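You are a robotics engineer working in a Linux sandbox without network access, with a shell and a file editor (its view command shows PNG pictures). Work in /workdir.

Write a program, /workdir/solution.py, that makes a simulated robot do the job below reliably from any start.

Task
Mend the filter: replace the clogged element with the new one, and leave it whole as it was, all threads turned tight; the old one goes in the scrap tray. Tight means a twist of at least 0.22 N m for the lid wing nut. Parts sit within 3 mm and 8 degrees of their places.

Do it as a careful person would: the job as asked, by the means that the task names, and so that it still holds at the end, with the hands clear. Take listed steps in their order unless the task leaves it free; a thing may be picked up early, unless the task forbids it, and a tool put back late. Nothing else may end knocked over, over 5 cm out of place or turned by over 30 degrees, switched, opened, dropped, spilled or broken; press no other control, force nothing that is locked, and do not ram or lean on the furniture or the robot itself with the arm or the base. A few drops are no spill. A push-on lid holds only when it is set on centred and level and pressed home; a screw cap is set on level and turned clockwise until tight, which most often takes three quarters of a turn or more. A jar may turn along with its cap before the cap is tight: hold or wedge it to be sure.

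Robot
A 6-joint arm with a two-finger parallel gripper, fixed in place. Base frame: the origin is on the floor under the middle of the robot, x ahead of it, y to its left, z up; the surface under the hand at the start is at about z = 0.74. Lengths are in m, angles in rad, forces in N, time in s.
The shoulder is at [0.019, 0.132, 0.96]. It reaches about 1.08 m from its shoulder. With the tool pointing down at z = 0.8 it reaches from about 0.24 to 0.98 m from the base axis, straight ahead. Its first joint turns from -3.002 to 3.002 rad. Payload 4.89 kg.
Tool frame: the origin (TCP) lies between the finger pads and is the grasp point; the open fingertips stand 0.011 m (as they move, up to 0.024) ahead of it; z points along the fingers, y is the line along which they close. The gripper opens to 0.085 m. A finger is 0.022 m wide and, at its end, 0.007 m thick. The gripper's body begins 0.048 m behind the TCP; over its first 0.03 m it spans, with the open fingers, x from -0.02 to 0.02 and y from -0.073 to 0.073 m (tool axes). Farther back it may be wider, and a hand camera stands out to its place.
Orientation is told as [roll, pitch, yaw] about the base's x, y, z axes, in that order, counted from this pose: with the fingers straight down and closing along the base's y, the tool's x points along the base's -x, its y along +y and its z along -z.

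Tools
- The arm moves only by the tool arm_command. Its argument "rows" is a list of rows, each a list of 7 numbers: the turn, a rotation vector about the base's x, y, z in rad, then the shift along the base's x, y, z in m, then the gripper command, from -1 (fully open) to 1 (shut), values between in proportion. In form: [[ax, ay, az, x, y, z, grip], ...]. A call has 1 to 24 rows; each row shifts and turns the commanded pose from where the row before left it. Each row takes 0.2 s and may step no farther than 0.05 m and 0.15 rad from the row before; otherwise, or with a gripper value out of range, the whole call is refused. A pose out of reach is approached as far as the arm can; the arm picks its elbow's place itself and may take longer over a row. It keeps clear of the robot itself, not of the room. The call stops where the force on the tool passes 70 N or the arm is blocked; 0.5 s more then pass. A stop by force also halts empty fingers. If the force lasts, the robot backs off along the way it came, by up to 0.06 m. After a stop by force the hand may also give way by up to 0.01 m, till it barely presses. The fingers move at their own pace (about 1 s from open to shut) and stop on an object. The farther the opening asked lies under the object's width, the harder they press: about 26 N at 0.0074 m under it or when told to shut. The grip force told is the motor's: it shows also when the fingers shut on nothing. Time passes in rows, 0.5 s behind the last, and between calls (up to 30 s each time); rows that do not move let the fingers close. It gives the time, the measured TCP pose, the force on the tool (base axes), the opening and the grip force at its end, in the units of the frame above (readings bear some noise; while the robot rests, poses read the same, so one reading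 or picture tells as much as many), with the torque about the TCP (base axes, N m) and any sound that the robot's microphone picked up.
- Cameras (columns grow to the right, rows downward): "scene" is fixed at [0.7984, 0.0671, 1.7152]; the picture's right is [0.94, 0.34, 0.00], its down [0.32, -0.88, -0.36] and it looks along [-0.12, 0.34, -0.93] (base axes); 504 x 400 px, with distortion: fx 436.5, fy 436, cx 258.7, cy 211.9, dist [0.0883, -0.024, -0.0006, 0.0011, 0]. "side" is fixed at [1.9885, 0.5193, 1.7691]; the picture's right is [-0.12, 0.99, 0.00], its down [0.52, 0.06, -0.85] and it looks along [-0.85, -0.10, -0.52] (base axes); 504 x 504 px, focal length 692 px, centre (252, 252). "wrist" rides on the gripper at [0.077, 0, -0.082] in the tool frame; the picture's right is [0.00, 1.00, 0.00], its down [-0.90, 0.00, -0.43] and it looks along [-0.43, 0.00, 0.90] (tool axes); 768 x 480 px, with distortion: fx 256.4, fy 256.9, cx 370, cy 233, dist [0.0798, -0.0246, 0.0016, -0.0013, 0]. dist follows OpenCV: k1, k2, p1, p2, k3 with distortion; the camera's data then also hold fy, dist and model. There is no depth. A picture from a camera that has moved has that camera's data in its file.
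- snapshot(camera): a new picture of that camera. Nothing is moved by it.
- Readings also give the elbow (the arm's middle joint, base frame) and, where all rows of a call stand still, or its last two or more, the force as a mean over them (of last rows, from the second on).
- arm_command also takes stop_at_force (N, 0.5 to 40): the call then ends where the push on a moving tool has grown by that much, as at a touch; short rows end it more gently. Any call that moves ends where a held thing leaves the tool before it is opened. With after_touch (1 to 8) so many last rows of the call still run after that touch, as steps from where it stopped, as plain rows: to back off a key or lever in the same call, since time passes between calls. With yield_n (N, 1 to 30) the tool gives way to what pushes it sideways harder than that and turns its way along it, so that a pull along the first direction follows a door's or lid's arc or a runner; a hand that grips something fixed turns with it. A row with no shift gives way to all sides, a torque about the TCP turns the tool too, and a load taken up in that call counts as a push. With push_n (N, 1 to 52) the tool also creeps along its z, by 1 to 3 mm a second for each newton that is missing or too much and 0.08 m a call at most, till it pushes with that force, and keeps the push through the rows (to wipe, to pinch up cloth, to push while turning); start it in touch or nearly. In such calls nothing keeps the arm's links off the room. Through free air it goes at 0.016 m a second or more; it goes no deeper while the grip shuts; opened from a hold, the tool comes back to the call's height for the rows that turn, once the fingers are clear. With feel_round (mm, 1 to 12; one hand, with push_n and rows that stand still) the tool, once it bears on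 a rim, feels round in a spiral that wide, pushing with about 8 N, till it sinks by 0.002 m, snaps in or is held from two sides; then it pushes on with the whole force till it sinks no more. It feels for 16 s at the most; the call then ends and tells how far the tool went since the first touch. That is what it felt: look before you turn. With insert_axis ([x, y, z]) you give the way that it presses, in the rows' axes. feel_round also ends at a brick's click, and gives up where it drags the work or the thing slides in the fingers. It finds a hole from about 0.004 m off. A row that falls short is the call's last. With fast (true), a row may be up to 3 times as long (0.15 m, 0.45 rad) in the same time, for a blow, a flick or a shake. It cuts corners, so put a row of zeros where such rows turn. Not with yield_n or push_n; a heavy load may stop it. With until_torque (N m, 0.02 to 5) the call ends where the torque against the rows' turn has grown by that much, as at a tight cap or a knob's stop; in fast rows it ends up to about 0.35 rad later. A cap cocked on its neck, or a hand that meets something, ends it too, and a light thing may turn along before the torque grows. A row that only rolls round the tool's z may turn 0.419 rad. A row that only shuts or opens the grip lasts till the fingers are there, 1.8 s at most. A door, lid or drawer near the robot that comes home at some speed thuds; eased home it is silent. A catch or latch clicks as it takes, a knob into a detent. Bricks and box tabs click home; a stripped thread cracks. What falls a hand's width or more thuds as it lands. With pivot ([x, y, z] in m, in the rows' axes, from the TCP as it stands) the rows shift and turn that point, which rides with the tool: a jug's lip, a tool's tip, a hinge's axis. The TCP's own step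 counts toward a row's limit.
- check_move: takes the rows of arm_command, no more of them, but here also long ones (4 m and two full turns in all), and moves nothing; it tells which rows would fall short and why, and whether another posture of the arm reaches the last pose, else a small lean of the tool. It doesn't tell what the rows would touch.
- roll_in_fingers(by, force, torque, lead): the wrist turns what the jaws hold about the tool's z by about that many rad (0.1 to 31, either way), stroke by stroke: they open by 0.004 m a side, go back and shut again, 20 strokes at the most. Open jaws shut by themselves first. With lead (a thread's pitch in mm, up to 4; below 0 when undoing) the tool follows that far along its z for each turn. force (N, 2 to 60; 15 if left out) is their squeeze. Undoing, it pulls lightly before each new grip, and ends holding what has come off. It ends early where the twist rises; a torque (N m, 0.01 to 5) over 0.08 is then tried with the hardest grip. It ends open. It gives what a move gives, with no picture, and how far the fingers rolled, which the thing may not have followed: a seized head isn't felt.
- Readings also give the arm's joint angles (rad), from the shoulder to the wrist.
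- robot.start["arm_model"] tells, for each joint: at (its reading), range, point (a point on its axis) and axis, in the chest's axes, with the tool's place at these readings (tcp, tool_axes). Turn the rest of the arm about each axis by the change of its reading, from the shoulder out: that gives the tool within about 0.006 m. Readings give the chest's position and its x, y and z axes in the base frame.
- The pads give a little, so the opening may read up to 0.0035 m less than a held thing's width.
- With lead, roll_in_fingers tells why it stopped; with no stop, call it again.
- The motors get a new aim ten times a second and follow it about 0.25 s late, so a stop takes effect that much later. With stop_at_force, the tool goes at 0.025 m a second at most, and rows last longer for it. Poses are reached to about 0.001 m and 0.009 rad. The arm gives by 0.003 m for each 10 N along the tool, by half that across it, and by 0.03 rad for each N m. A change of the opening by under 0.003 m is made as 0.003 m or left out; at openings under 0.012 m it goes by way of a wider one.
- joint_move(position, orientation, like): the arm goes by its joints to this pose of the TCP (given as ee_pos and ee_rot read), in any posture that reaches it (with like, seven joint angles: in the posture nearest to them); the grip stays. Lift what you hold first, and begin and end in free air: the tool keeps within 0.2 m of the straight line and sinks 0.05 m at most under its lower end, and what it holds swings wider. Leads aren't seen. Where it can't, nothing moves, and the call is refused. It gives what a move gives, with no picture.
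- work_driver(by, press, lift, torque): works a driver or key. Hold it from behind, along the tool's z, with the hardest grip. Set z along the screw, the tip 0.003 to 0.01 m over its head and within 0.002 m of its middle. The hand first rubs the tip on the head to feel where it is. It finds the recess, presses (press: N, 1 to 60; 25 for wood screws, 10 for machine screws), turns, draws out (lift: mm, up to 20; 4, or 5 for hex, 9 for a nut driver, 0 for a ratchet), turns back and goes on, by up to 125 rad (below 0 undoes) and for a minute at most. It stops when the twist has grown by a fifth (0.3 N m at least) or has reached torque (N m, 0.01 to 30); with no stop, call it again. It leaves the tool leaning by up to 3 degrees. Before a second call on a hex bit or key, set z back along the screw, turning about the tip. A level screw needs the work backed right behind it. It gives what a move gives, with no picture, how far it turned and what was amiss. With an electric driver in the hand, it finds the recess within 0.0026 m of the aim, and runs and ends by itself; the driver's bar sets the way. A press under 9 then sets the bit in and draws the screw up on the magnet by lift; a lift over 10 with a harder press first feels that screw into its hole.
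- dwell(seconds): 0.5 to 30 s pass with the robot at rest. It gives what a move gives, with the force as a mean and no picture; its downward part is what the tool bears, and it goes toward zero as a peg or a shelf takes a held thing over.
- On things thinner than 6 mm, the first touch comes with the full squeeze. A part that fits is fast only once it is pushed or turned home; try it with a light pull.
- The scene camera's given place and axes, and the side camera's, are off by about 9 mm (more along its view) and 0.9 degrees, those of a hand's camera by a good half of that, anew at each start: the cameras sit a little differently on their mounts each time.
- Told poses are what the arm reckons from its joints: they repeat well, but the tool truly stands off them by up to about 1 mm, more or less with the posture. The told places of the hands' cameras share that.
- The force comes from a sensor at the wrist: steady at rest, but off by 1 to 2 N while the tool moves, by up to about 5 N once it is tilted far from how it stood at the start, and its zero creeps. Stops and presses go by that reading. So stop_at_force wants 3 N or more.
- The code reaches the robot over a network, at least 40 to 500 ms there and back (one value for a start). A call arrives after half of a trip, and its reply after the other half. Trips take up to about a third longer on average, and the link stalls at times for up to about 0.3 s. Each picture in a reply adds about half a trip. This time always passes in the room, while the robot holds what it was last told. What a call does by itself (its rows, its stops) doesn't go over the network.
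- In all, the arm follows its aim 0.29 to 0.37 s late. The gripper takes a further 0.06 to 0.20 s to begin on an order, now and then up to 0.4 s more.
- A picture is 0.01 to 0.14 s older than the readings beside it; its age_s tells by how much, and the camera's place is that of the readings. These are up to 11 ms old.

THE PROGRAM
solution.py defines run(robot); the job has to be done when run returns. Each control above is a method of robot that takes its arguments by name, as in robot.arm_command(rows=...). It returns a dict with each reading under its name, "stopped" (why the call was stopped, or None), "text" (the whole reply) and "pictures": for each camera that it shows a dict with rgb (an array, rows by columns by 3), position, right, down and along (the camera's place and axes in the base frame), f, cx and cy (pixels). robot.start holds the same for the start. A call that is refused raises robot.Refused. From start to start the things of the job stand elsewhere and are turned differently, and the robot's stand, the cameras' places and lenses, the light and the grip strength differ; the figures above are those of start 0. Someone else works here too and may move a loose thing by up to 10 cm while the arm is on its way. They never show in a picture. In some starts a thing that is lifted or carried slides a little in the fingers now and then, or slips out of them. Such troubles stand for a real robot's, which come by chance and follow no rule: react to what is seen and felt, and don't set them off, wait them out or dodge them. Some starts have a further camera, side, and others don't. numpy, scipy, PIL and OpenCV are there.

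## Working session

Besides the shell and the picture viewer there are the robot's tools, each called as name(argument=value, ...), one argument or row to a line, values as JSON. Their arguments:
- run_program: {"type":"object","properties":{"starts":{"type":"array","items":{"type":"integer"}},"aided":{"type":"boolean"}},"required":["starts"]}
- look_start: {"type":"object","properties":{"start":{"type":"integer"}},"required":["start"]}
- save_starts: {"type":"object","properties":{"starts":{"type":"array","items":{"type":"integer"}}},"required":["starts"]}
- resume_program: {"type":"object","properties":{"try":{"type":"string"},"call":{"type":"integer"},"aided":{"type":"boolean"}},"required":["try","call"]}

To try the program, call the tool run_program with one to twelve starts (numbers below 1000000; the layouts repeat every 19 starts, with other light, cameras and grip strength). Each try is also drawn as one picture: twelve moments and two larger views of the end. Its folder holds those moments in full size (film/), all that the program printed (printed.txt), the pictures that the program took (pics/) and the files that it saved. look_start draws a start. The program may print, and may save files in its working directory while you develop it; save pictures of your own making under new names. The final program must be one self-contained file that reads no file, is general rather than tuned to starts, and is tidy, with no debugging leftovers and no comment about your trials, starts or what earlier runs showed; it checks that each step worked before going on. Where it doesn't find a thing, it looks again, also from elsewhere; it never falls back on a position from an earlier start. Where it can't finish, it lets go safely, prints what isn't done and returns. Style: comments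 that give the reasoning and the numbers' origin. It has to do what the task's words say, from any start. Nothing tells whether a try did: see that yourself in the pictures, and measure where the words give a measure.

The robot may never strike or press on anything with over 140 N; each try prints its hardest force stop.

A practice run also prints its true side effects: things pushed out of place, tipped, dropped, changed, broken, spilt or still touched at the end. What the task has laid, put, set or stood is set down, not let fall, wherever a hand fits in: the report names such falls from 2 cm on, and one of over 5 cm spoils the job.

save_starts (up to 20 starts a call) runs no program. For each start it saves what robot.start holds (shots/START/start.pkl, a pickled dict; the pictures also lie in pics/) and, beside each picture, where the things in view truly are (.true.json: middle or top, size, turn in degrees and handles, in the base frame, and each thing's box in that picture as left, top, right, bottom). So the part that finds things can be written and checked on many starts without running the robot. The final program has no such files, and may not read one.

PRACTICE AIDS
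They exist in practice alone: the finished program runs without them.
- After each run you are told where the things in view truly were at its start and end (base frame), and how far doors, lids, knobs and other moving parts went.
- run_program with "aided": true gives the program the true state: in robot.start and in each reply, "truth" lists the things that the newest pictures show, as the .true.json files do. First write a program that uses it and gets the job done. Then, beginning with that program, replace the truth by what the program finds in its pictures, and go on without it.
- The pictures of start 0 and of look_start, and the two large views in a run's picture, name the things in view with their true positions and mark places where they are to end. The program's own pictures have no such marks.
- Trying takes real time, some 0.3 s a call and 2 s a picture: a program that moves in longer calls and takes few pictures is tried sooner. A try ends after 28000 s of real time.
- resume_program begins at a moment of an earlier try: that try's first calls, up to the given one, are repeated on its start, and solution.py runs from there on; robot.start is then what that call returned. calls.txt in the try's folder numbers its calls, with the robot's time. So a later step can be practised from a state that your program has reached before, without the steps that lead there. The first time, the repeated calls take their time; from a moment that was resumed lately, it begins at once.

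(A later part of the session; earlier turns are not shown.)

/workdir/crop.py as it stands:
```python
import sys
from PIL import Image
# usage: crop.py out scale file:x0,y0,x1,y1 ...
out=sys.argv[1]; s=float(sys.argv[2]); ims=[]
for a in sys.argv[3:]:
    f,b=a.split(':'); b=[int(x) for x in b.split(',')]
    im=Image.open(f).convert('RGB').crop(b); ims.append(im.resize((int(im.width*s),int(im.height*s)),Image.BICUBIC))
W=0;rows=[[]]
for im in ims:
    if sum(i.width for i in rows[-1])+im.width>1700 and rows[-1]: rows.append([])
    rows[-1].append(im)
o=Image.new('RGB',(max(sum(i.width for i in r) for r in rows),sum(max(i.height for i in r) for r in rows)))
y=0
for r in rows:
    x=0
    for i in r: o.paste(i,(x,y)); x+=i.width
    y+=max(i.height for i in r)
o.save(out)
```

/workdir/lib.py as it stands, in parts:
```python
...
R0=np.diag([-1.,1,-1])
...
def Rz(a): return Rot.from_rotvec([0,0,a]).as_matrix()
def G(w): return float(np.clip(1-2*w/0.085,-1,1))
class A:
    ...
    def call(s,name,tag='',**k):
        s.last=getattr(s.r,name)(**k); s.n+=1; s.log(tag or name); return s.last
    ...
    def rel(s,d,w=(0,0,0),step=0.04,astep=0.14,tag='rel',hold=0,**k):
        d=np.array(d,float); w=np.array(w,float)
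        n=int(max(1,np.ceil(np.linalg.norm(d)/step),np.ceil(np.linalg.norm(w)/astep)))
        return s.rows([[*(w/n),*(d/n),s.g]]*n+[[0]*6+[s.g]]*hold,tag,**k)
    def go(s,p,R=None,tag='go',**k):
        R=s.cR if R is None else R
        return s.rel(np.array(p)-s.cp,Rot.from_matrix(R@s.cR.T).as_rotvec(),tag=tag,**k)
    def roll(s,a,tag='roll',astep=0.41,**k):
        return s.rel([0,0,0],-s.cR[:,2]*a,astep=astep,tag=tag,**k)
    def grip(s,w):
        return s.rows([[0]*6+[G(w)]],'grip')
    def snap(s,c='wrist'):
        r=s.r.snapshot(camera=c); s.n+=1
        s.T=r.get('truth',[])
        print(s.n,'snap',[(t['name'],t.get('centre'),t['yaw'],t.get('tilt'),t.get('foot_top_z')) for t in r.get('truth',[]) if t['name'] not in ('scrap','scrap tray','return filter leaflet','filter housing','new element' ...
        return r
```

View /workdir/c.png

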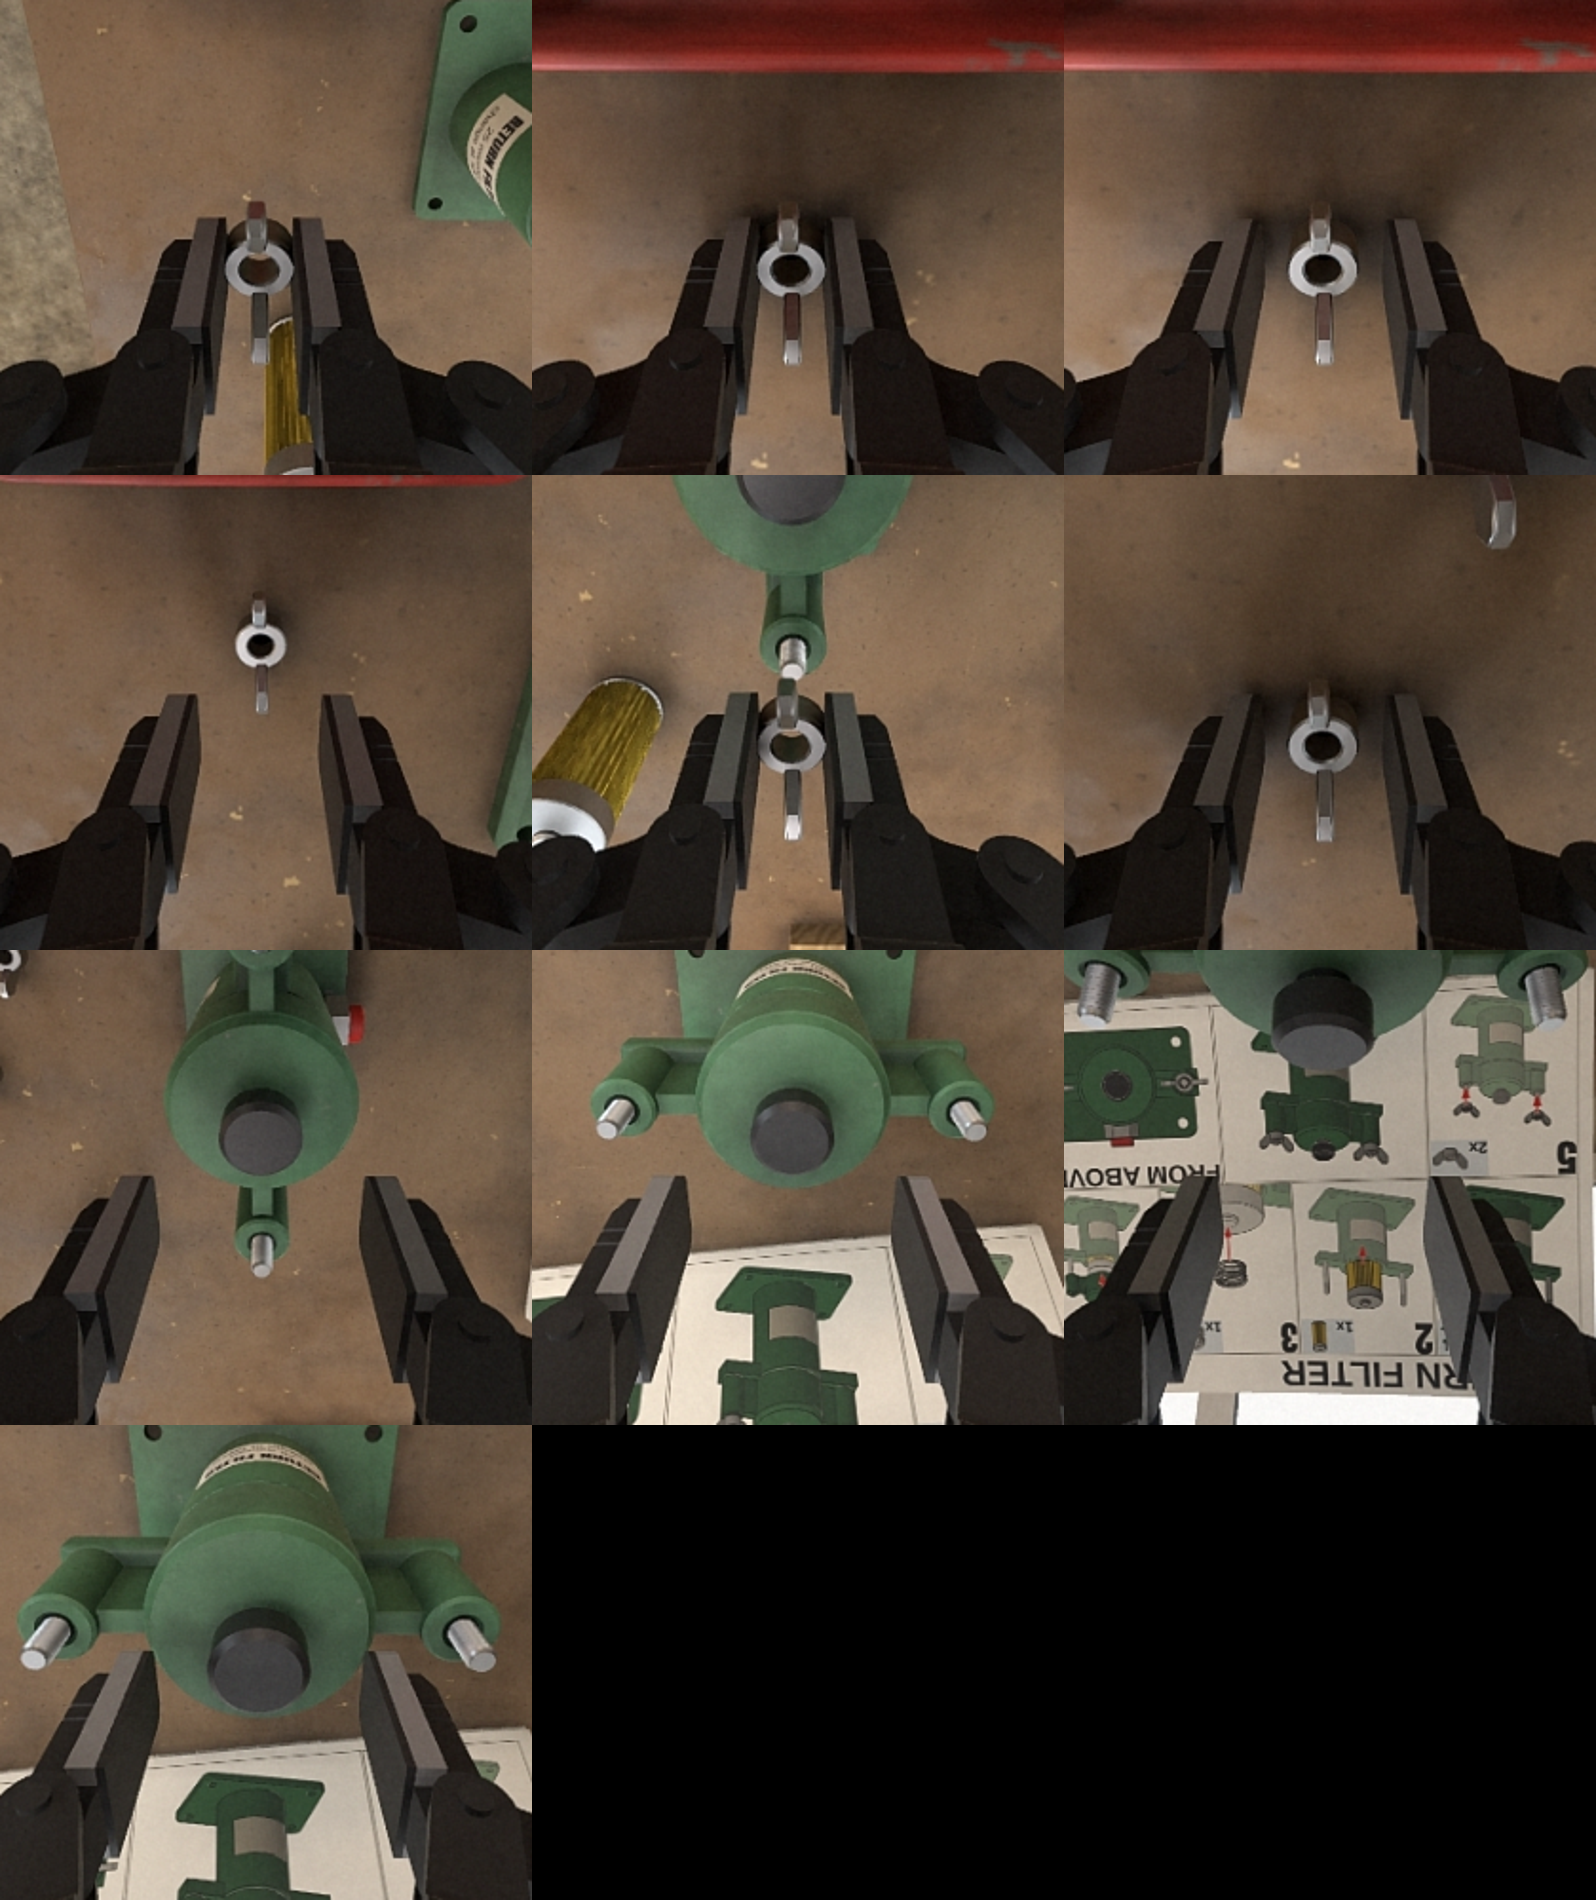

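```bash
cd /workdir; cat > exp.py <<'E'
def run(robot):
    c=np.array([0.588,0.433,0]); yaw=np.radians(45); H=Rz(yaw)
    a=A(robot,G(0.05)); a.cR=Rz(yaw+np.pi/2)@R0
    P=lambda x,y,z:c+H@[x,y,z]
    a.g=-1
    a.go(P(0,0,0.95),Rz(yaw)@R0)
    a.go(P(0,0,0.866)); a.snap(); a.grip(0); a.snap()
    a.rel([0,0,0.02],step=0.005,hold=3); a.snap()
    a.rel([0,0,0.05],step=0.01,hold=3); a.snap()
    a.rel([0,0,0.02],hold=3); a.snap()
    a.go(P(0.2,0.02,0.956)); a.go(P(0.2,0.02,0.78),hold=3); a.rel([0,0,-0.03],stop_at_force=5); a.snap()
    a.grip(0.085); a.go(P(0.2,0.02,0.95)); a.snap()
    a.g=G(0.05)
    a.go(P(0,0,0.95)); a.snap()
    a.go(P(0,0,0.95),Rz(yaw+np.pi/2)@R0); a.snap()
    a.go(P(0,0,0.90)); a.snap()
    a.go(P(0,0.0,0.92),Rz(yaw+np.pi/2)@Rot.from_rotvec([0,-0.7,0]).as_matrix()@R0); a.snap()
    a.go(P(0,-0.02,0.88)); a.snap()
    a.go(P(0,0,0.95)); a.go(P(0,0,0.95),Rz(yaw+np.pi/2)@R0)
    print(a.T)
E
cat lib.py exp.py > solution.py
```

```text
(no output)
```

resume_program(
  try="006_start0",
  call=161,
  aided=true,
)

```text
start 0: the program ran to its end; ended at 329 s after 30 calls; force stops 0; side effects: none; picture: runs/007_start0/film.png
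truly, at the start (base frame, m): new element middle [0.791, 0.475, 0.796], turned 159.0 degrees; filter lid middle [0.588, 0.433, 0.869], turned 45.0 degrees; lid wing nut middle [0.547, 0.392, 0.886], turned 45.0 degrees; lid wing nut middle [0.629, 0.474, 0.886], turned 45.0 degrees; scrap top [0.574, 0.221, 0.744], turned 45.0 degrees; scrap tray middle [0.574, 0.221, 0.757], turned 45.0 degrees; filter housing middle [0.586, 0.435, 0.815], turned 45.0 degrees
truly, at the end (base frame, m): new element middle [0.791, 0.475, 0.796], turned 159.0 degrees; filter spring middle [0.588, 0.433, 0.866], turned 45.0 degrees; filter lid middle [0.715, 0.588, 0.769], turned 45.0 degrees; lid wing nut middle [0.666, 0.313, 0.75], turned -134.0 degrees; lid wing nut middle [0.737, 0.341, 0.75], turned -133.0 degrees; clogged element middle [0.588, 0.433, 0.808], turned 45.0 degrees; scrap top [0.574, 0.221, 0.744], turned 45.0 degrees; filter housing middle [0.586, 0.435, 0.815], turned 45.0 degrees; scrap tray middle [0.574, 0.221, 0.757], turned 45.0 degrees; return filter leaflet middle [0.41, 0.643, 0.873], turned 52.0 degrees
F=[-2.3, 3.5, -0.1] M=[-0.35, -0.29, 0.13] w=0.0506 gf=0.0  
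26 snap [('filter spring', [0.588, 0.433, 0.866], 45.0, 0, [0.86, 0.873]), ('filter lid', [0.715, 0.588, 0.769], 45.0, 0, [0.74, 0.798]), ('lid wing nut', [0.666, 0.313, 0.75], -134.0, 0, [0.74, 0.761]), ('lid wing nut', [0.737, 0.341, 0.75], -133.0, 0, [0.74, 0.761]), ('clogged element', [0.588, 0.433, 0.808], 45.0, 0, [0.752, 0.864])]
 27 go      t=324 p=[0.6024, 0.4189, 0.8798] r=[0.0, -0.693, 2.358] F=[-1.9, 3.5, 0.3] M=[-0.37, -0.25, 0.15] w=0.0506 gf=0.2  
28 snap [('filter spring', [0.588, 0.433, 0.866], 45.0, 0, [0.86, 0.873]), ('filter lid', [0.715, 0.588, 0.769], 45.0, 0, [0.74, 0.798]), ('lid wing nut', [0.666, 0.313, 0.75], -134.0, 0, [0.74, 0.761]), ('lid wing nut', [0.737, 0.341, 0.75], -133.0, 0, [0.74, 0.761]), ('clogged element', [0.588, 0.433, 0.808], 45.0, 0, [0.752, 0.864])]
 29 go      t=327 p=[0.5884, 0.433, 0.9502] r=[0.0, -0.689, 2.358] F=[-2.1, 3.5, 0.4] M=[-0.36, -0.28, 0.13] w=0.0506 gf=0.1  
 30 go      t=329 p=[0.5883, 0.4333, 0.9495] r=[0.005, 0.004, 2.362] F=[-1.3, 0.1, 0.4] M=[0.0, -0.16, -0.01] w=0.0506 gf=0.0  
[{'name': 'new element', 'centre': [0.791, 0.475, 0.796], 'size': [0.05, 0.049, 0.112], 'yaw': 159.0, 'tilt': 0, 'foot_top_z': [0.74, 0.852]}, {'name': 'filter spring', 'centre': [0.588, 0.433, 0.866], 'size': [0.022, 0.021, 0.013], 'yaw': 45.0, 'tilt': 0, 'foot_top_z': [0.86, 0.873]}, {'name': 'filter lid', 'centre': [0.715, 0.588, 0.769], 'size': [0.138, 0.068, 0.058], 'yaw': 45.0, 'tilt': 0, 'foot_top_z': [0.74, 0.798]}, {'name': 'lid wing nut', 'centre': [0.666, 0.313, 0.75], 'size': [0.04, 0.017, 0.021], 'yaw': -134.0, 'tilt': 0, 'foot_top_z': [0.74, 0.761]}, {'name': 'lid wing nut', 'centre': [0.737, 0.341, 0.75], 'size': [0.04, 0.017, 0.021], 'yaw': -133.0, 'tilt': 0, 'foot_top_z': [0.74, 0.761]}, {'name': 'clogged element',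 'centre': [0.588, 0.433, 0.808], 'size': [0.05, 0.049, 0.112], 'yaw': 45.0, 'tilt': 0, 'foot_top_z': [0.752, 0.864]}, {'name': 'scrap', 'top': [0.574, 0.221, 0.744], 'size': [0.144, 0.124], 'yaw': 45.0}, {'name': 'filter housing', 'centre': [0.586, 0.435, 0.815], 'size': [0.14, 0.098, 0.151], 'yaw': 45.0, 'tilt': 0, 'foot_top_z': [0.74, 0.89]}, {'name': 'scrap tray', 'centre': [0.574, 0.221, 0.757], 'size': [0.15, 0.13, 0.035], 'yaw': 45.0, 'tilt': 0, 'foot_top_z': [0.74, 0.775]}, {'name': 'return filter leaflet', 'centre': [0.41, 0.643, 0.873], 'size': [0.42, 0.193, 0.265], 'yaw': 52.0, 'tilt': 0, 'foot_top_z': [0.74, 1.005]}]
```

```bash
cd /workdir; D=$(ls -d runs/* | tail -1); cut -c1-200 $D/printed.txt | grep -v snap| head -14; ls $D/pics | grep png | tr '\n' ' ';  python3 crop.py c.png 1.3 $(for f in $(ls $D/pics/*_wrist.png | tail -11 | head -6); do echo $f:160,60,580,420; done); python3 crop.py c2.png 2.2 $(for f in $(ls $D/pics/*_wrist.png | tail -5); do echo $f:245,110,495,360; done)
```

```text
  1 go      t=285 p=[0.5877, 0.4325, 0.9499] r=[0.002, -0.003, 0.784] F=[0.2, 0.1, -0.2] M=[-0.01, 0.02, 0.0] w=0.0848 gf=0.1  
  2 go      t=286 p=[0.5883, 0.4325, 0.8655] r=[0.002, -0.003, 0.785] F=[-1.0, -0.2, 0.1] M=[0.02, -0.14, 0.01] w=0.0848 gf=0.0  
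  4 grip    t=290 p=[0.5882, 0.4325, 0.8659] r=[0.002, -0.003, 0.785] F=[-0.9, 0.2, 0.1] M=[-0.02, -0.21, 0.0] w=0.0678 gf=25.1  ['mean force: [-0.96, 0.04, 0.27]']
  6 rel     t=293 p=[0.5878, 0.4325, 0.8859] r=[0.002, -0.003, 0.785] F=[-0.8, -0.1, -2.8] M=[0.01, -0.11, 0.0] w=0.0678 gf=25.2  ['mean force: [-0.67, 0.02, -2.66]']
  8 rel     t=296 p=[0.5876, 0.4324, 0.9358] r=[0.002, -0.003, 0.785] F=[-0.6, 0.2, -3.5] M=[-0.04, -0.08, 0.0] w=0.0678 gf=25.6  ['mean force: [-0.67, 0.06, -3.2]']
 10 rel     t=299 p=[0.5878, 0.4326, 0.9558] r=[0.002, -0.003, 0.785] F=[-0.1, -0.3, -3.1] M=[0.04, 0.0, 0.0] w=0.0678 gf=25.4  ['mean force: [-0.24, -0.37, -2.78]']
 12 go      t=302 p=[0.7148, 0.5884, 0.9552] r=[0.002, -0.001, 0.785] F=[-0.4, -0.5, -2.4] M=[0.07, -0.08, 0.0] w=0.0678 gf=25.8  
 13 go      t=304 p=[0.7149, 0.588, 0.7796] r=[0.002, -0.003, 0.785] F=[-0.5, 0.1, -2.6] M=[-0.01, -0.06, 0.01] w=0.0678 gf=25.8  ['mean force: [-0.35, 0.16, -3.04]']
 14 rel     t=306 p=[0.715, 0.588, 0.7658] r=[0.002, -0.005, 0.785] F=[-0.2, -0.5, -2.0] M=[0.08, -0.03, 0.01] w=0.0678 gf=25.8 stopped in row 1: the force on the tool changed by as much as was asked;
 16 grip    t=308 p=[0.715, 0.5881, 0.766] r=[0.002, -0.003, 0.785] F=[-0.7, -0.1, 0.4] M=[0.01, -0.09, 0.0] w=0.0851 gf=0.0  ['mean force: [-0.57, -0.2, -0.17]']
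 17 go      t=310 p=[0.7155, 0.5885, 0.9496] r=[0.002, -0.003, 0.785] F=[-0.4, -0.5, 0.1] M=[0.07, -0.04, 0.0] w=0.0851 gf=0.2  
 19 go      t=313 p=[0.5884, 0.4332, 0.9496] r=[0.004, -0.007, 0.786] F=[-0.8, -0.2, 0.1] M=[0.03, -0.1, 0.01] w=0.0506 gf=0.1  
 21 go      t=318 p=[0.5885, 0.4332, 0.9494] r=[0.0, 0.0, 2.358] F=[-0.8, -0.1, -0.1] M=[0.02, -0.1, 0.01] w=0.0506 gf=0.0  
 23 go      t=320 p=[0.5886, 0.4332, 0.9] r=[0.002, 0.0, 2.356] F=[-0.8, 0.4, 0.7] M=[-0.05, -0.11, 0.0] w=0.0506 gf=0.0  
197_wrist.png 201_wrist.png 203_wrist.png 205_wrist.png 207_wrist.png 209_wrist.png 214_wrist.png 217_wrist.png 219_wrist.png 222_wrist.png 224_wrist.png 226_wrist.png 228_wrist.png 
```

View /workdir/c.png

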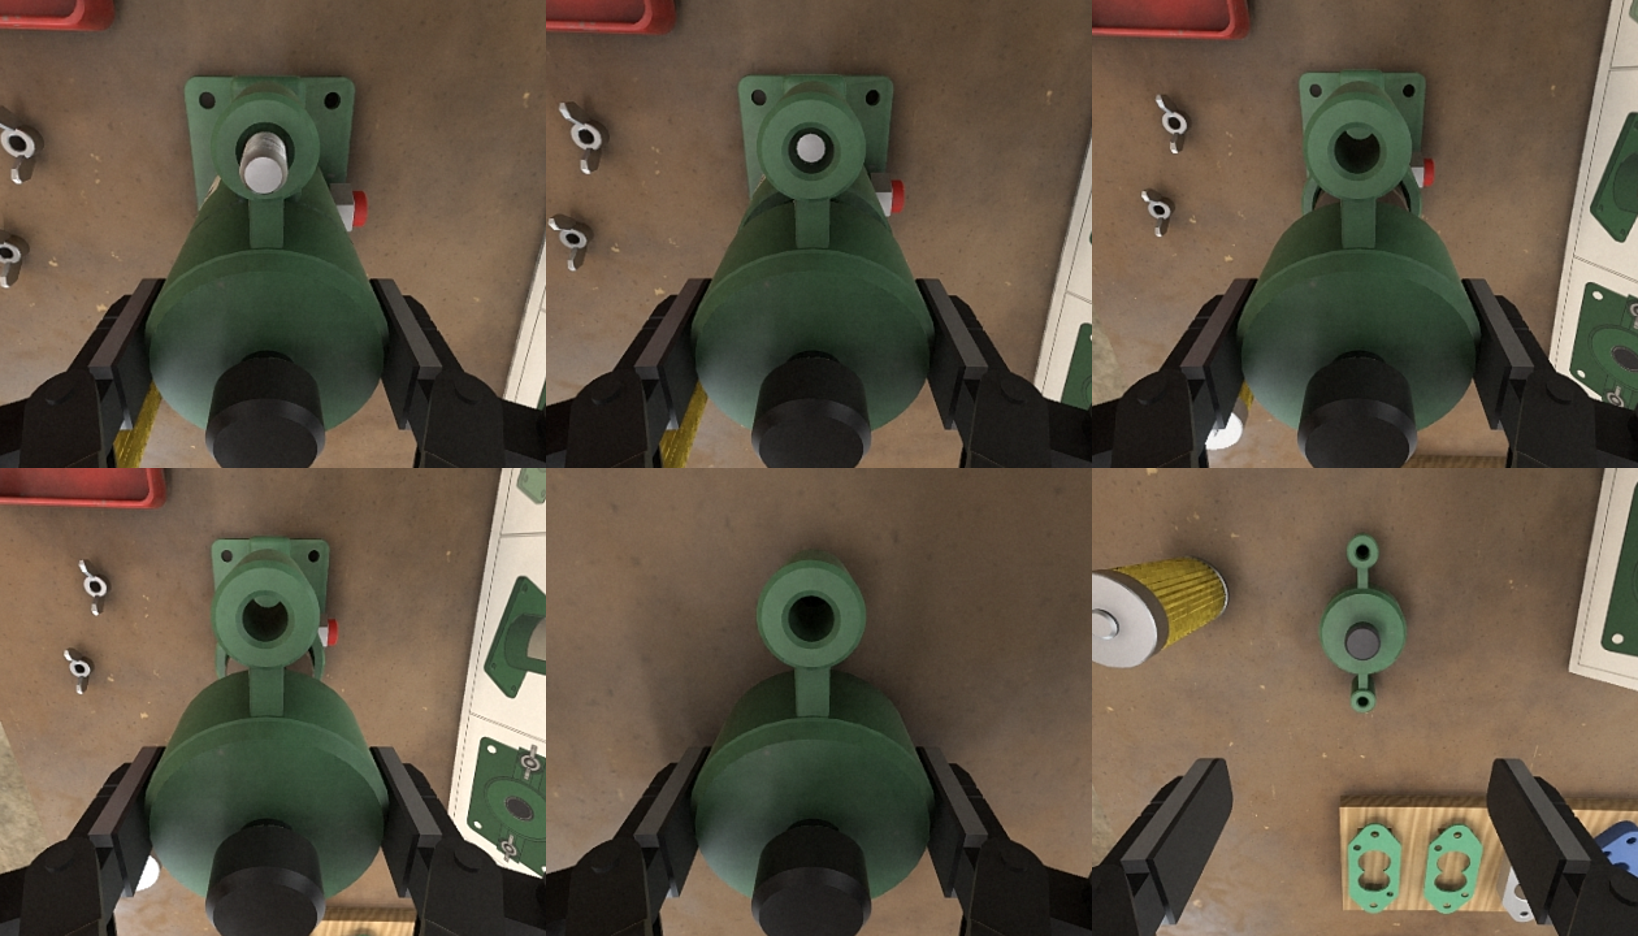

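View /workdir/c2.png

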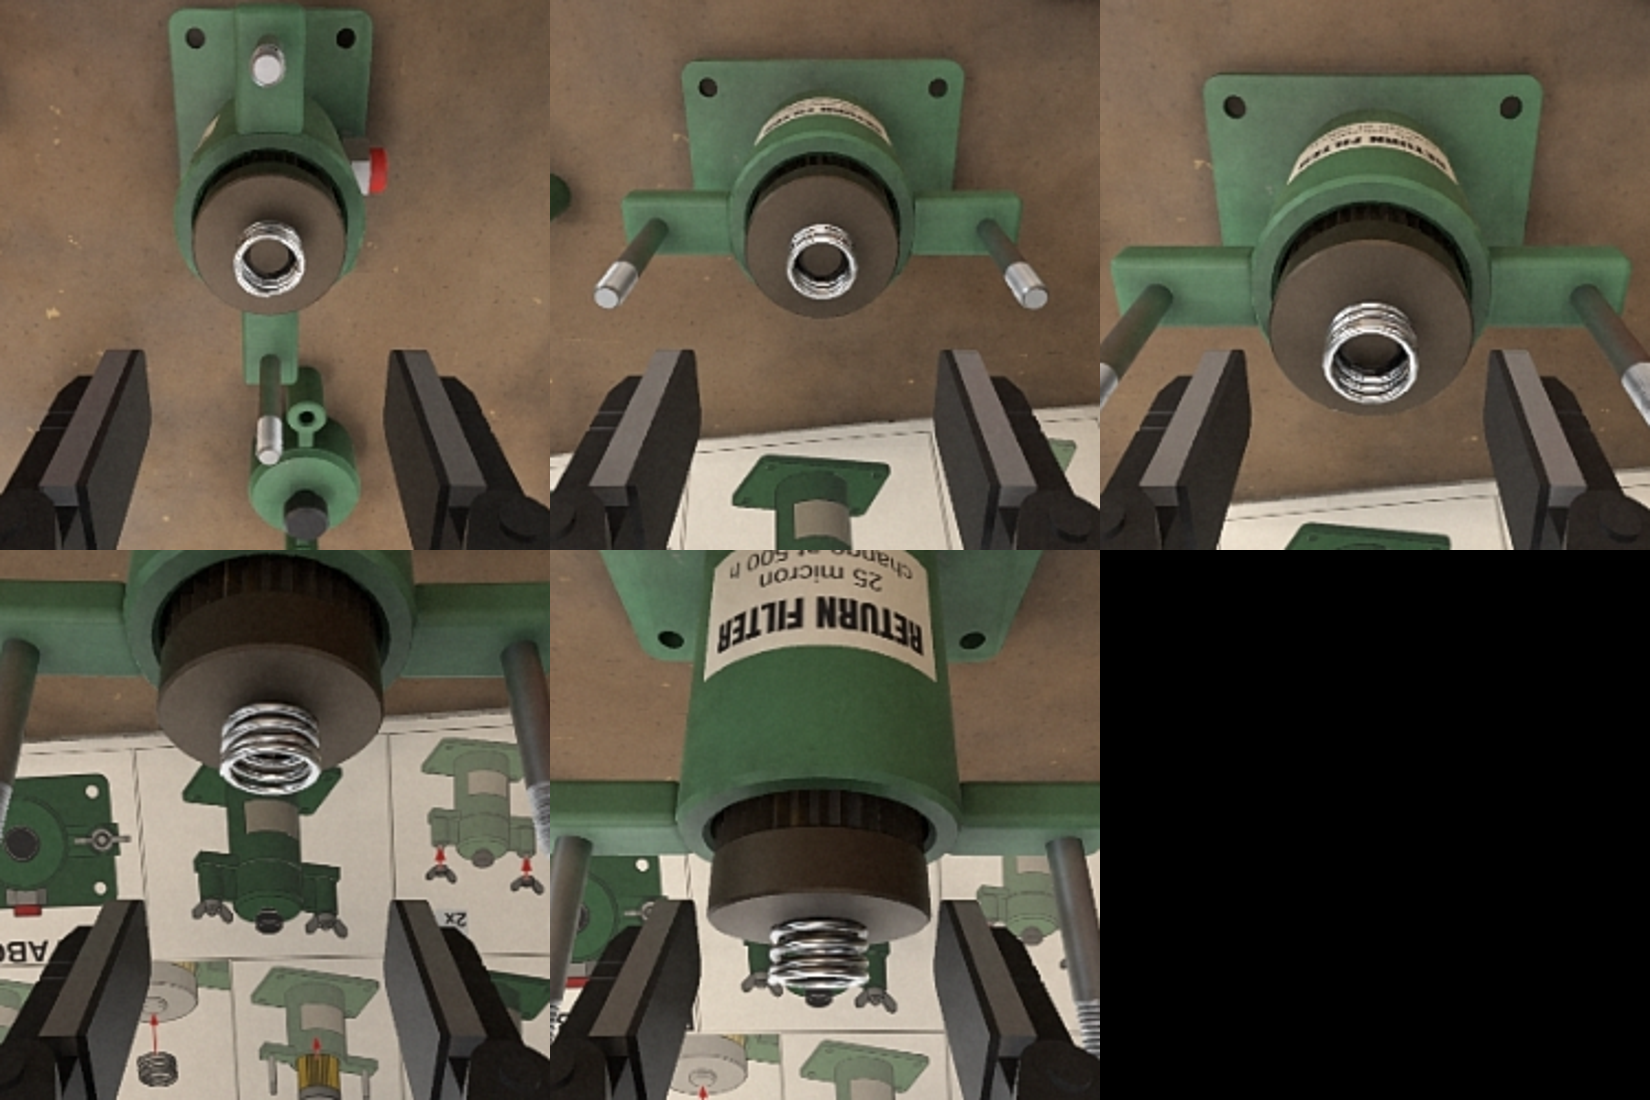

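```bash
cd /workdir; cat > exp.py <<'E'
def run(robot):
    c=np.array([0.588,0.433,0]); yaw=np.radians(45); H=Rz(yaw)
    a=A(robot,G(0.05)); a.cR=Rz(yaw+np.pi/2)@R0
    P=lambda x,y,z:c+H@[x,y,z]
    R=Rz(yaw)@R0
    a.g=G(0.04)
    a.go(P(0,0,0.95),R)
    a.go(P(0,0,0.885)); a.snap(); a.grip(0.019); a.snap(); a.grip(0)
    a.go(P(0,0,0.93),hold=3); a.snap()
    a.go(P(0.04,-0.10,0.93)); a.go(P(0.04,-0.10,0.775)); a.rel([0,0,-0.02],stop_at_force=3); a.snap()
    a.grip(0.04); a.rel([0,0,0.04]); a.snap(); a.go(P(0.04,-0.10,0.95))
    a.g=G(0.07)
    a.go(P(0,0,0.95)); a.snap(); a.go(P(0,0,0.864)); a.snap(); a.grip(0)
    a.rel([0,0,0.02],step=0.005,hold=3); a.go(P(0,0,1.02),step=0.02,hold=3); a.snap()
    a.go(P(-0.16,-0.14,1.02)); a.go(P(-0.16,-0.14,0.87)); a.rel([0,0,-0.03],stop_at_force=4); a.grip(0.07); a.snap()
    a.go(P(-0.16,-0.14,0.95)); a.snap()
    a.go(P(0,0,0.95)); a.snap(); a.go(P(0.077,0,0.93)); a.snap()
    e=np.array([0.791,0.475,0])
    a.go(e+[0,0,0.93]); a.snap(); a.go(e+[0,0,0.852]); a.snap(); a.grip(0); a.go(e+[0,0,1.01],hold=3); a.snap()
    a.go(P(0,0,1.01)); a.go(P(0,0,0.96)); a.snap(); a.go(P(0,0,0.85),stop_at_force=5,step=0.02); a.snap(); a.grip(0.07); a.go(P(0,0,0.93)); a.snap()
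    a.g=G(0.04)
    a.go(P(0.04,-0.10,0.93)); a.go(P(0.04,-0.10,0.7655)); a.grip(0); a.go(P(0.04,-0.10,0.93)); a.go(P(0,0,0.93)); a.go(P(0,0,0.895)); a.snap()
    a.rel([0,0,-0.02],stop_at_force=3); a.grip(0.04); a.go(P(0,0,0.95)); a.snap()
    a.g=-1
    a.go(P(0.2,0.02,0.95)); a.go(P(0.2,0.02,0.766)); a.grip(0); a.go(P(0.2,0.02,0.95)); a.go(P(0,0,0.95)); a.go(P(0,0,0.922)); a.snap()
    a.go(P(0,0,0.85),stop_at_force=6,step=0.02); a.snap(); a.grip(0.085); a.go(P(0,0,0.95)); a.snap()
    a.g=G(0.03)
    a.go(P(-0.03,-0.14,0.95)); a.go(P(-0.03,-0.14,0.7652)); a.grip(0); a.go(P(-0.03,-0.14,0.95)); a.go(P(-0.058,0,0.95));  a.go(P(-0.058,0,0.92)); a.snap()
    a.rel([0,0,-0.02],stop_at_force=4); a.snap()
E
cat lib.py exp.py > solution.py
```

```text
(no output)
```

resume_program(
  try="007_start0",
  call=191,
  aided=true,
)

```text
start 0: the program ran to its end; ended at 461 s after 82 calls; force stops 0; side effects: rf nut0 is still touched; picture: runs/008_start0/film.png
truly, at the start (base frame, m): new element middle [0.791, 0.475, 0.796], turned 159.0 degrees; filter lid middle [0.588, 0.433, 0.869], turned 45.0 degrees; lid wing nut middle [0.547, 0.392, 0.886], turned 45.0 degrees; lid wing nut middle [0.629, 0.474, 0.886], turned 45.0 degrees; scrap top [0.574, 0.221, 0.744], turned 45.0 degrees; scrap tray middle [0.574, 0.221, 0.757], turned 45.0 degrees; filter housing middle [0.586, 0.435, 0.815], turned 45.0 degrees
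truly, at the end (base frame, m): new element middle [0.589, 0.433, 0.808], turned 159.0 degrees; filter lid middle [0.588, 0.434, 0.869], turned 45.0 degrees; lid wing nut middle [0.547, 0.392, 0.891], turned -134.0 degrees; lid wing nut middle [0.737, 0.341, 0.75], turned -133.0 degrees; clogged element middle [0.573, 0.22, 0.8], turned 45.0 degrees; scrap top [0.574, 0.221, 0.744], turned 45.0 degrees; filter housing middle [0.586, 0.435, 0.815], turned 45.0 degrees; scrap tray middle [0.574, 0.221, 0.757], turned 45.0 degrees; return filter leaflet middle [0.41, 0.643, 0.873], turned 52.0 degrees
134.0, 0, [0.74, 0.761]), ('lid wing nut', [0.737, 0.341, 0.75], -133.0, 0, [0.74, 0.761]), ('clogged element', [0.573, 0.22, 0.8], 45.0, 0, [0.744, 0.856])]
 71 grip    t=444 p=[0.5878, 0.4331, 0.8661] r=[0.002, 0.005, 0.791] F=[-0.5, -0.2, 0.1] M=[0.02, -0.06, 0.01] w=0.0851 gf=0.2  ['mean force: [-0.57, -0.23, -0.39]']
 72 go      t=446 p=[0.5875, 0.433, 0.9504] r=[0.002, 0.004, 0.791] F=[-0.5, 0.1, 0.6] M=[-0.03, -0.04, 0.0] w=0.0851 gf=0.0  
73 snap [('filter lid', [0.588, 0.434, 0.869], 45.0, 0, [0.84, 0.898]), ('lid wing nut', [0.666, 0.313, 0.75], -134.0, 0, [0.74, 0.761]), ('lid wing nut', [0.737, 0.341, 0.75], -133.0, 0, [0.74, 0.761]), ('clogged element', [0.573, 0.22, 0.8], 45.0, 0, [0.744, 0.856])]
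 74 go      t=448 p=[0.6656, 0.3119, 0.9494] r=[0.005, 0.004, 0.789] F=[-0.5, 0.0, 0.1] M=[0.0, -0.04, 0.0] w=0.0304 gf=0.0  
 75 go      t=450 p=[0.665, 0.3121, 0.7648] r=[0.002, 0.005, 0.789] F=[-0.4, -0.2, 0.5] M=[0.02, -0.04, 0.02] w=0.0304 gf=0.0  
 76 grip    t=452 p=[0.665, 0.3121, 0.765] r=[0.002, 0.004, 0.789] F=[-0.6, -0.3, 0.4] M=[0.03, -0.06, 0.01] w=0.0166 gf=26.3  ['mean force: [-0.59, -0.26, 0.39]']
 77 go      t=454 p=[0.6654, 0.3123, 0.9503] r=[0.002, 0.005, 0.789] F=[-0.3, 0.2, 0.1] M=[-0.03, -0.02, -0.01] w=0.0166 gf=25.4  
 78 go      t=456 p=[0.5466, 0.3921, 0.9493] r=[0.002, 0.004, 0.789] F=[0.1, 0.1, -0.1] M=[-0.01, 0.03, 0.0] w=0.0166 gf=25.1  
 79 go      t=457 p=[0.5465, 0.3918, 0.9196] r=[0.002, 0.004, 0.789] F=[-0.7, 0.1, -0.3] M=[-0.02, -0.07, 0.0] w=0.0166 gf=26.2  
80 snap [('filter lid', [0.588, 0.434, 0.869], 45.0, 0, [0.84, 0.898]), ('lid wing nut', [0.547, 0.392, 0.905], -134.0, 0, [0.894, 0.916]), ('lid wing nut', [0.737, 0.341, 0.75], -133.0, 0, [0.74, 0.761]), ('clogged element', [0.573, 0.22, 0.8], 45.0, 0, [0.744, 0.856])]
 81 rel     t=460 p=[0.5465, 0.3913, 0.9057] r=[0.002, 0.004, 0.789] F=[0.3, 0.1, 0.6] M=[0.03, -0.04, 0.01] w=0.0166 gf=26.3 stopped in row 1: the force on the tool changed by as much as was asked; the commanded pose now lies on the row's line, as far along as the tool got ["stopped in row 1: the force on the tool changed by as much as was asked; the commanded pose now lies on the row's line, as far along as the tool got"]
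82 snap [('filter lid', [0.588, 0.434, 0.869], 45.0, 0, [0.84, 0.898]), ('lid wing nut', [0.547, 0.392, 0.891], -134.0, 0, [0.881, 0.902]), ('lid wing nut', [0.737, 0.341, 0.75], -133.0, 0, [0.74, 0.761]), ('clogged element', [0.573, 0.22, 0.8], 45.0, 0, [0.744, 0.856])]
```

```bash
cd /workdir; D=$(ls -d runs/* | tail -1); cut -c1-170 $D/printed.txt | grep -v snap| grep -E "grip|stopped|mean"; ls $D/pics | grep png | tr '\n' ' ';  python3 crop.py c.png 1.1 $(for f in $(ls $D/pics/*_wrist.png ); do echo $f:245,130,495,400; done)
```

```text
  4 grip    t=336 p=[0.5884, 0.4335, 0.8848] r=[0.002, 0.005, 0.79] F=[-0.7, 0.1, 0.4] M=[-0.01, -0.1, 0.01] w=0.0208 gf=17.1  ['mean force: [-0.39, 0.11, 0.45]']
  6 grip    t=339 p=[0.5884, 0.4335, 0.8848] r=[0.002, 0.005, 0.79] F=[-0.6, 0.2, 0.6] M=[-0.03, -0.09, 0.01] w=0.0208 gf=25.4  ['mean force: [-0.39, 0.11, 0.45]']
  7 go      t=341 p=[0.5886, 0.4333, 0.9301] r=[0.002, 0.005, 0.79] F=[-0.4, -0.4, 0.0] M=[0.06, -0.04, -0.01] w=0.0208 gf=25.5  ['mean force: [-0.4, -0.18, 0.28]']
 11 rel     t=348 p=[0.6879, 0.3913, 0.7647] r=[0.002, 0.005, 0.79] F=[-0.8, -0.5, 1.2] M=[0.07, -0.11, 0.01] w=0.0208 gf=25.7 stopped in row 1: the force on the tool cha
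 13 grip    t=351 p=[0.6875, 0.3914, 0.7636] r=[0.002, 0.005, 0.79] F=[-0.3, 0.2, 0.0] M=[-0.01, -0.03, 0.01] w=0.0403 gf=0.1  ['mean force: [-0.65, -0.4, 0.58]']
 21 grip    t=362 p=[0.588, 0.4322, 0.8627] r=[0.002, 0.005, 0.791] F=[-0.1, -0.4, 0.1] M=[0.05, -0.02, 0.0] w=0.0493 gf=25.7  ['mean force: [-0.22, -0.27, 0.32]']
 22 rel     t=365 p=[0.5878, 0.4325, 0.8826] r=[0.002, 0.005, 0.791] F=[-0.7, 0.4, -2.2] M=[-0.06, -0.09, -0.01] w=0.0493 gf=26.0  ['mean force: [-0.55, 0.25, -2.26]']
 23 go      t=368 p=[0.5874, 0.4322, 1.0188] r=[0.002, 0.005, 0.791] F=[-0.8, 0.0, -1.5] M=[0.0, -0.11, 0.0] w=0.0493 gf=26.2  ['mean force: [-0.69, -0.22, -1.26]']
 27 rel     t=374 p=[0.5729, 0.2199, 0.8548] r=[0.002, 0.005, 0.791] F=[0.2, 0.3, 0.1] M=[-0.03, -0.03, 0.0] w=0.0493 gf=26.3 stopped in row 1: the force on the tool chan
 28 grip    t=376 p=[0.5729, 0.22, 0.8548] r=[0.002, 0.005, 0.791] F=[-0.3, 0.2, -0.1] M=[-0.03, -0.03, 0.01] w=0.0704 gf=0.2  ['mean force: [-0.16, 0.15, 0.12]']
 40 grip    t=391 p=[0.791, 0.4754, 0.852] r=[0.002, 0.005, 0.791] F=[-0.4, -0.5, 0.7] M=[0.07, -0.05, 0.01] w=0.0499 gf=25.8  ['mean force: [-0.38, -0.24, 0.45]']
 41 go      t=394 p=[0.7911, 0.4752, 1.0098] r=[0.002, 0.004, 0.791] F=[-0.6, 0.1, -0.9] M=[0.0, -0.06, 0.01] w=0.0499 gf=24.9  ['mean force: [-1.27, -0.25, -0.29]']
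 46 go      t=404 p=[0.589, 0.4333, 0.864] r=[0.003, 0.005, 0.791] F=[-0.4, -0.5, 1.1] M=[0.07, -0.04, 0.02] w=0.0499 gf=25.6 stopped in row 6: the force on the tool chan
 48 grip    t=407 p=[0.589, 0.4333, 0.864] r=[0.003, 0.005, 0.791] F=[-0.7, 0.0, 0.7] M=[0.0, -0.08, 0.01] w=0.0701 gf=0.1  ['mean force: [-0.57, -0.16, 0.62]']
 53 grip    t=414 p=[0.6868, 0.3905, 0.7659] r=[0.003, 0.004, 0.791] F=[-0.8, 0.1, 0.3] M=[-0.01, -0.12, 0.02] w=0.0208 gf=25.4  ['mean force: [-0.73, -0.28, 0.22]']
 58 rel     t=422 p=[0.588, 0.433, 0.8857] r=[0.003, 0.004, 0.791] F=[-0.4, -0.3, 1.1] M=[0.06, -0.1, 0.0] w=0.0208 gf=25.7 stopped in row 1: the force on the tool change
 59 grip    t=423 p=[0.588, 0.433, 0.8857] r=[0.003, 0.004, 0.791] F=[-0.6, -0.3, 0.6] M=[0.05, -0.07, 0.0] w=0.0403 gf=0.0  ['mean force: [-0.57, -0.24, 0.71]']
 64 grip    t=432 p=[0.7146, 0.5881, 0.7662] r=[0.002, 0.005, 0.791] F=[-0.4, 0.0, 0.1] M=[0.01, 0.01, 0.01] w=0.0678 gf=25.4  ['mean force: [-0.44, 0.06, 0.12]']
 69 go      t=442 p=[0.5878, 0.4331, 0.866] r=[0.002, 0.004, 0.791] F=[-0.4, -0.5, -2.3] M=[0.07, -0.04, 0.0] w=0.0678 gf=25.9 stopped in row 4: the force on the tool cha
 71 grip    t=444 p=[0.5878, 0.4331, 0.8661] r=[0.002, 0.005, 0.791] F=[-0.5, -0.2, 0.1] M=[0.02, -0.06, 0.01] w=0.0851 gf=0.2  ['mean force: [-0.57, -0.23, -0.39]']
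 76 grip    t=452 p=[0.665, 0.3121, 0.765] r=[0.002, 0.004, 0.789] F=[-0.6, -0.3, 0.4] M=[0.03, -0.06, 0.01] w=0.0166 gf=26.3  ['mean force: [-0.59, -0.26, 0.39]']
 81 rel     t=460 p=[0.5465, 0.3913, 0.9057] r=[0.002, 0.004, 0.789] F=[0.3, 0.1, 0.6] M=[0.03, -0.04, 0.01] w=0.0166 gf=26.3 stopped in row 1: the force on the tool chan
235_wrist.png 237_wrist.png 240_wrist.png 244_wrist.png 248_wrist.png 251_wrist.png 253_wrist.png 257_wrist.png 263_wrist.png 265_wrist.png 267_wrist.png 269_wrist.png 271_wrist.png 273_wrist.png 277_wrist.png 280_wrist.png 282_wrist.png 285_wrist.png 293_wrist.png 297_wrist.png 305_wrist.png 307_wrist.png 310_wrist.png 318_wrist.png 320_wrist.png 
```

View /workdir/c.png

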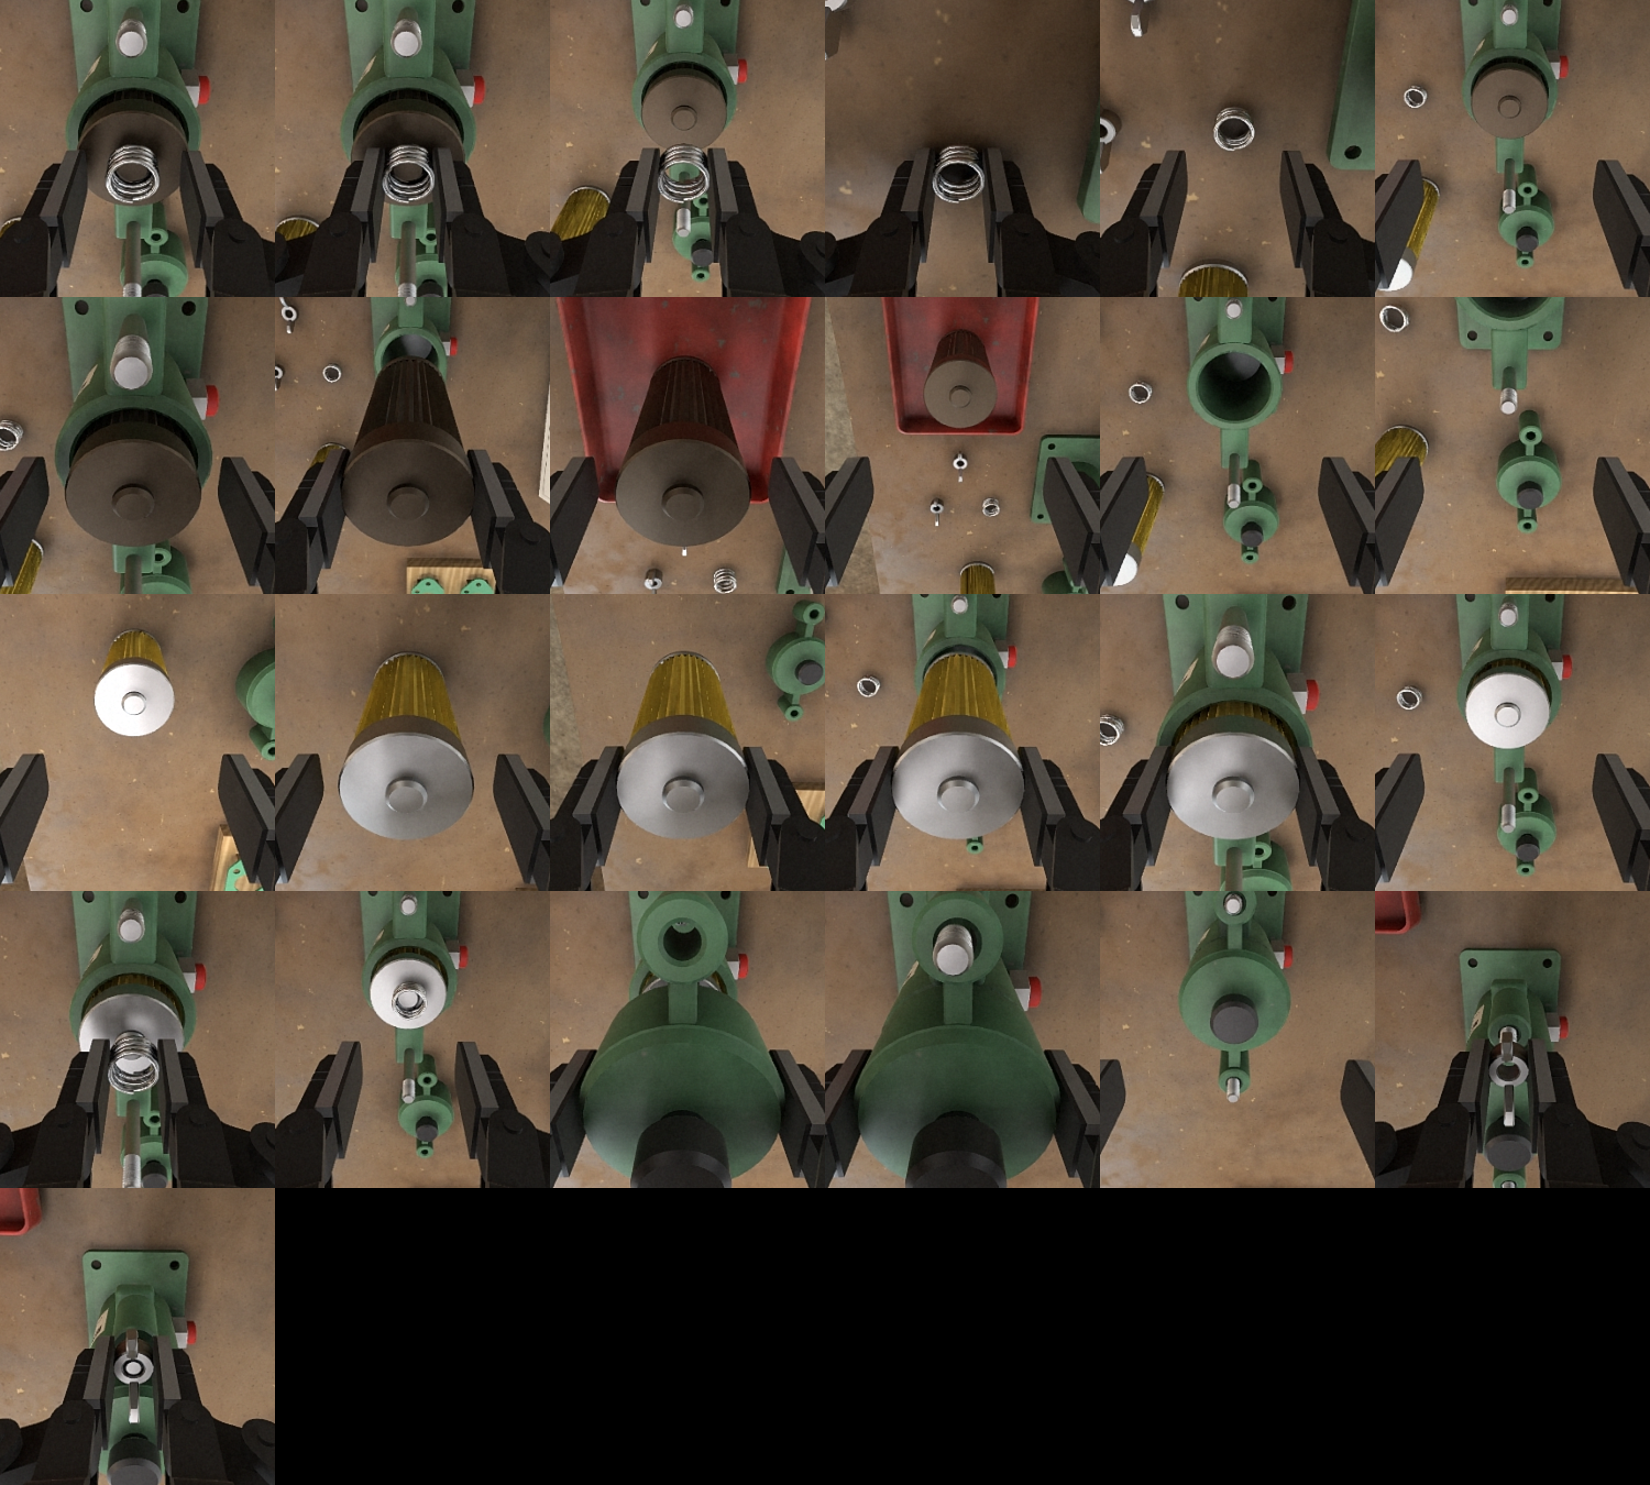

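```bash
cd /workdir; cat > exp.py <<'E'
def run(robot):
    c=np.array([0.588,0.433,0]); yaw=np.radians(45); H=Rz(yaw)
    a=A(robot,1); 
    P=lambda x,y,z:c+H@[x,y,z]
    R=Rz(yaw)@R0
    a.rel([0,0,-0.001],hold=3)
    z=a.cp[2]
    for i in range(8):
        a.quiet=False
        a.roll(-np.pi,until_torque=0.15,astep=0.2)
        if i<2:
            a.rel([0,0,0.004],hold=3,tag='pull'); a.snap(); a.rel([0,0,-0.004])
        a.quiet=True
        a.grip(0.03); a.rel([0,0,0.025]); a.roll(np.pi); z-=0.0005
        a.go(P(-0.058,0,z),R); a.grip(0)
    a.snap()
    for i in range(20):
        a.roll(-0.1,hold=2)
        M=[a.last['moment'][2]]
        for k in range(3): a.call('dwell',seconds=0.5); M.append(a.last['moment'][2])
        print(i,a.last['ee_rot'][2],M,a.last['width'],a.last['grasp_force'],a.last['contact_force'],a.last.get('sound'),[t['yaw'] for t in a.last['truth'] if t['name']=='lid wing nut'])
        if np.mean(M)>0.3: break
    print(a.last['text'])
    a.snap()
E
cat lib.py exp.py > solution.py
```

```text
(no output)
```

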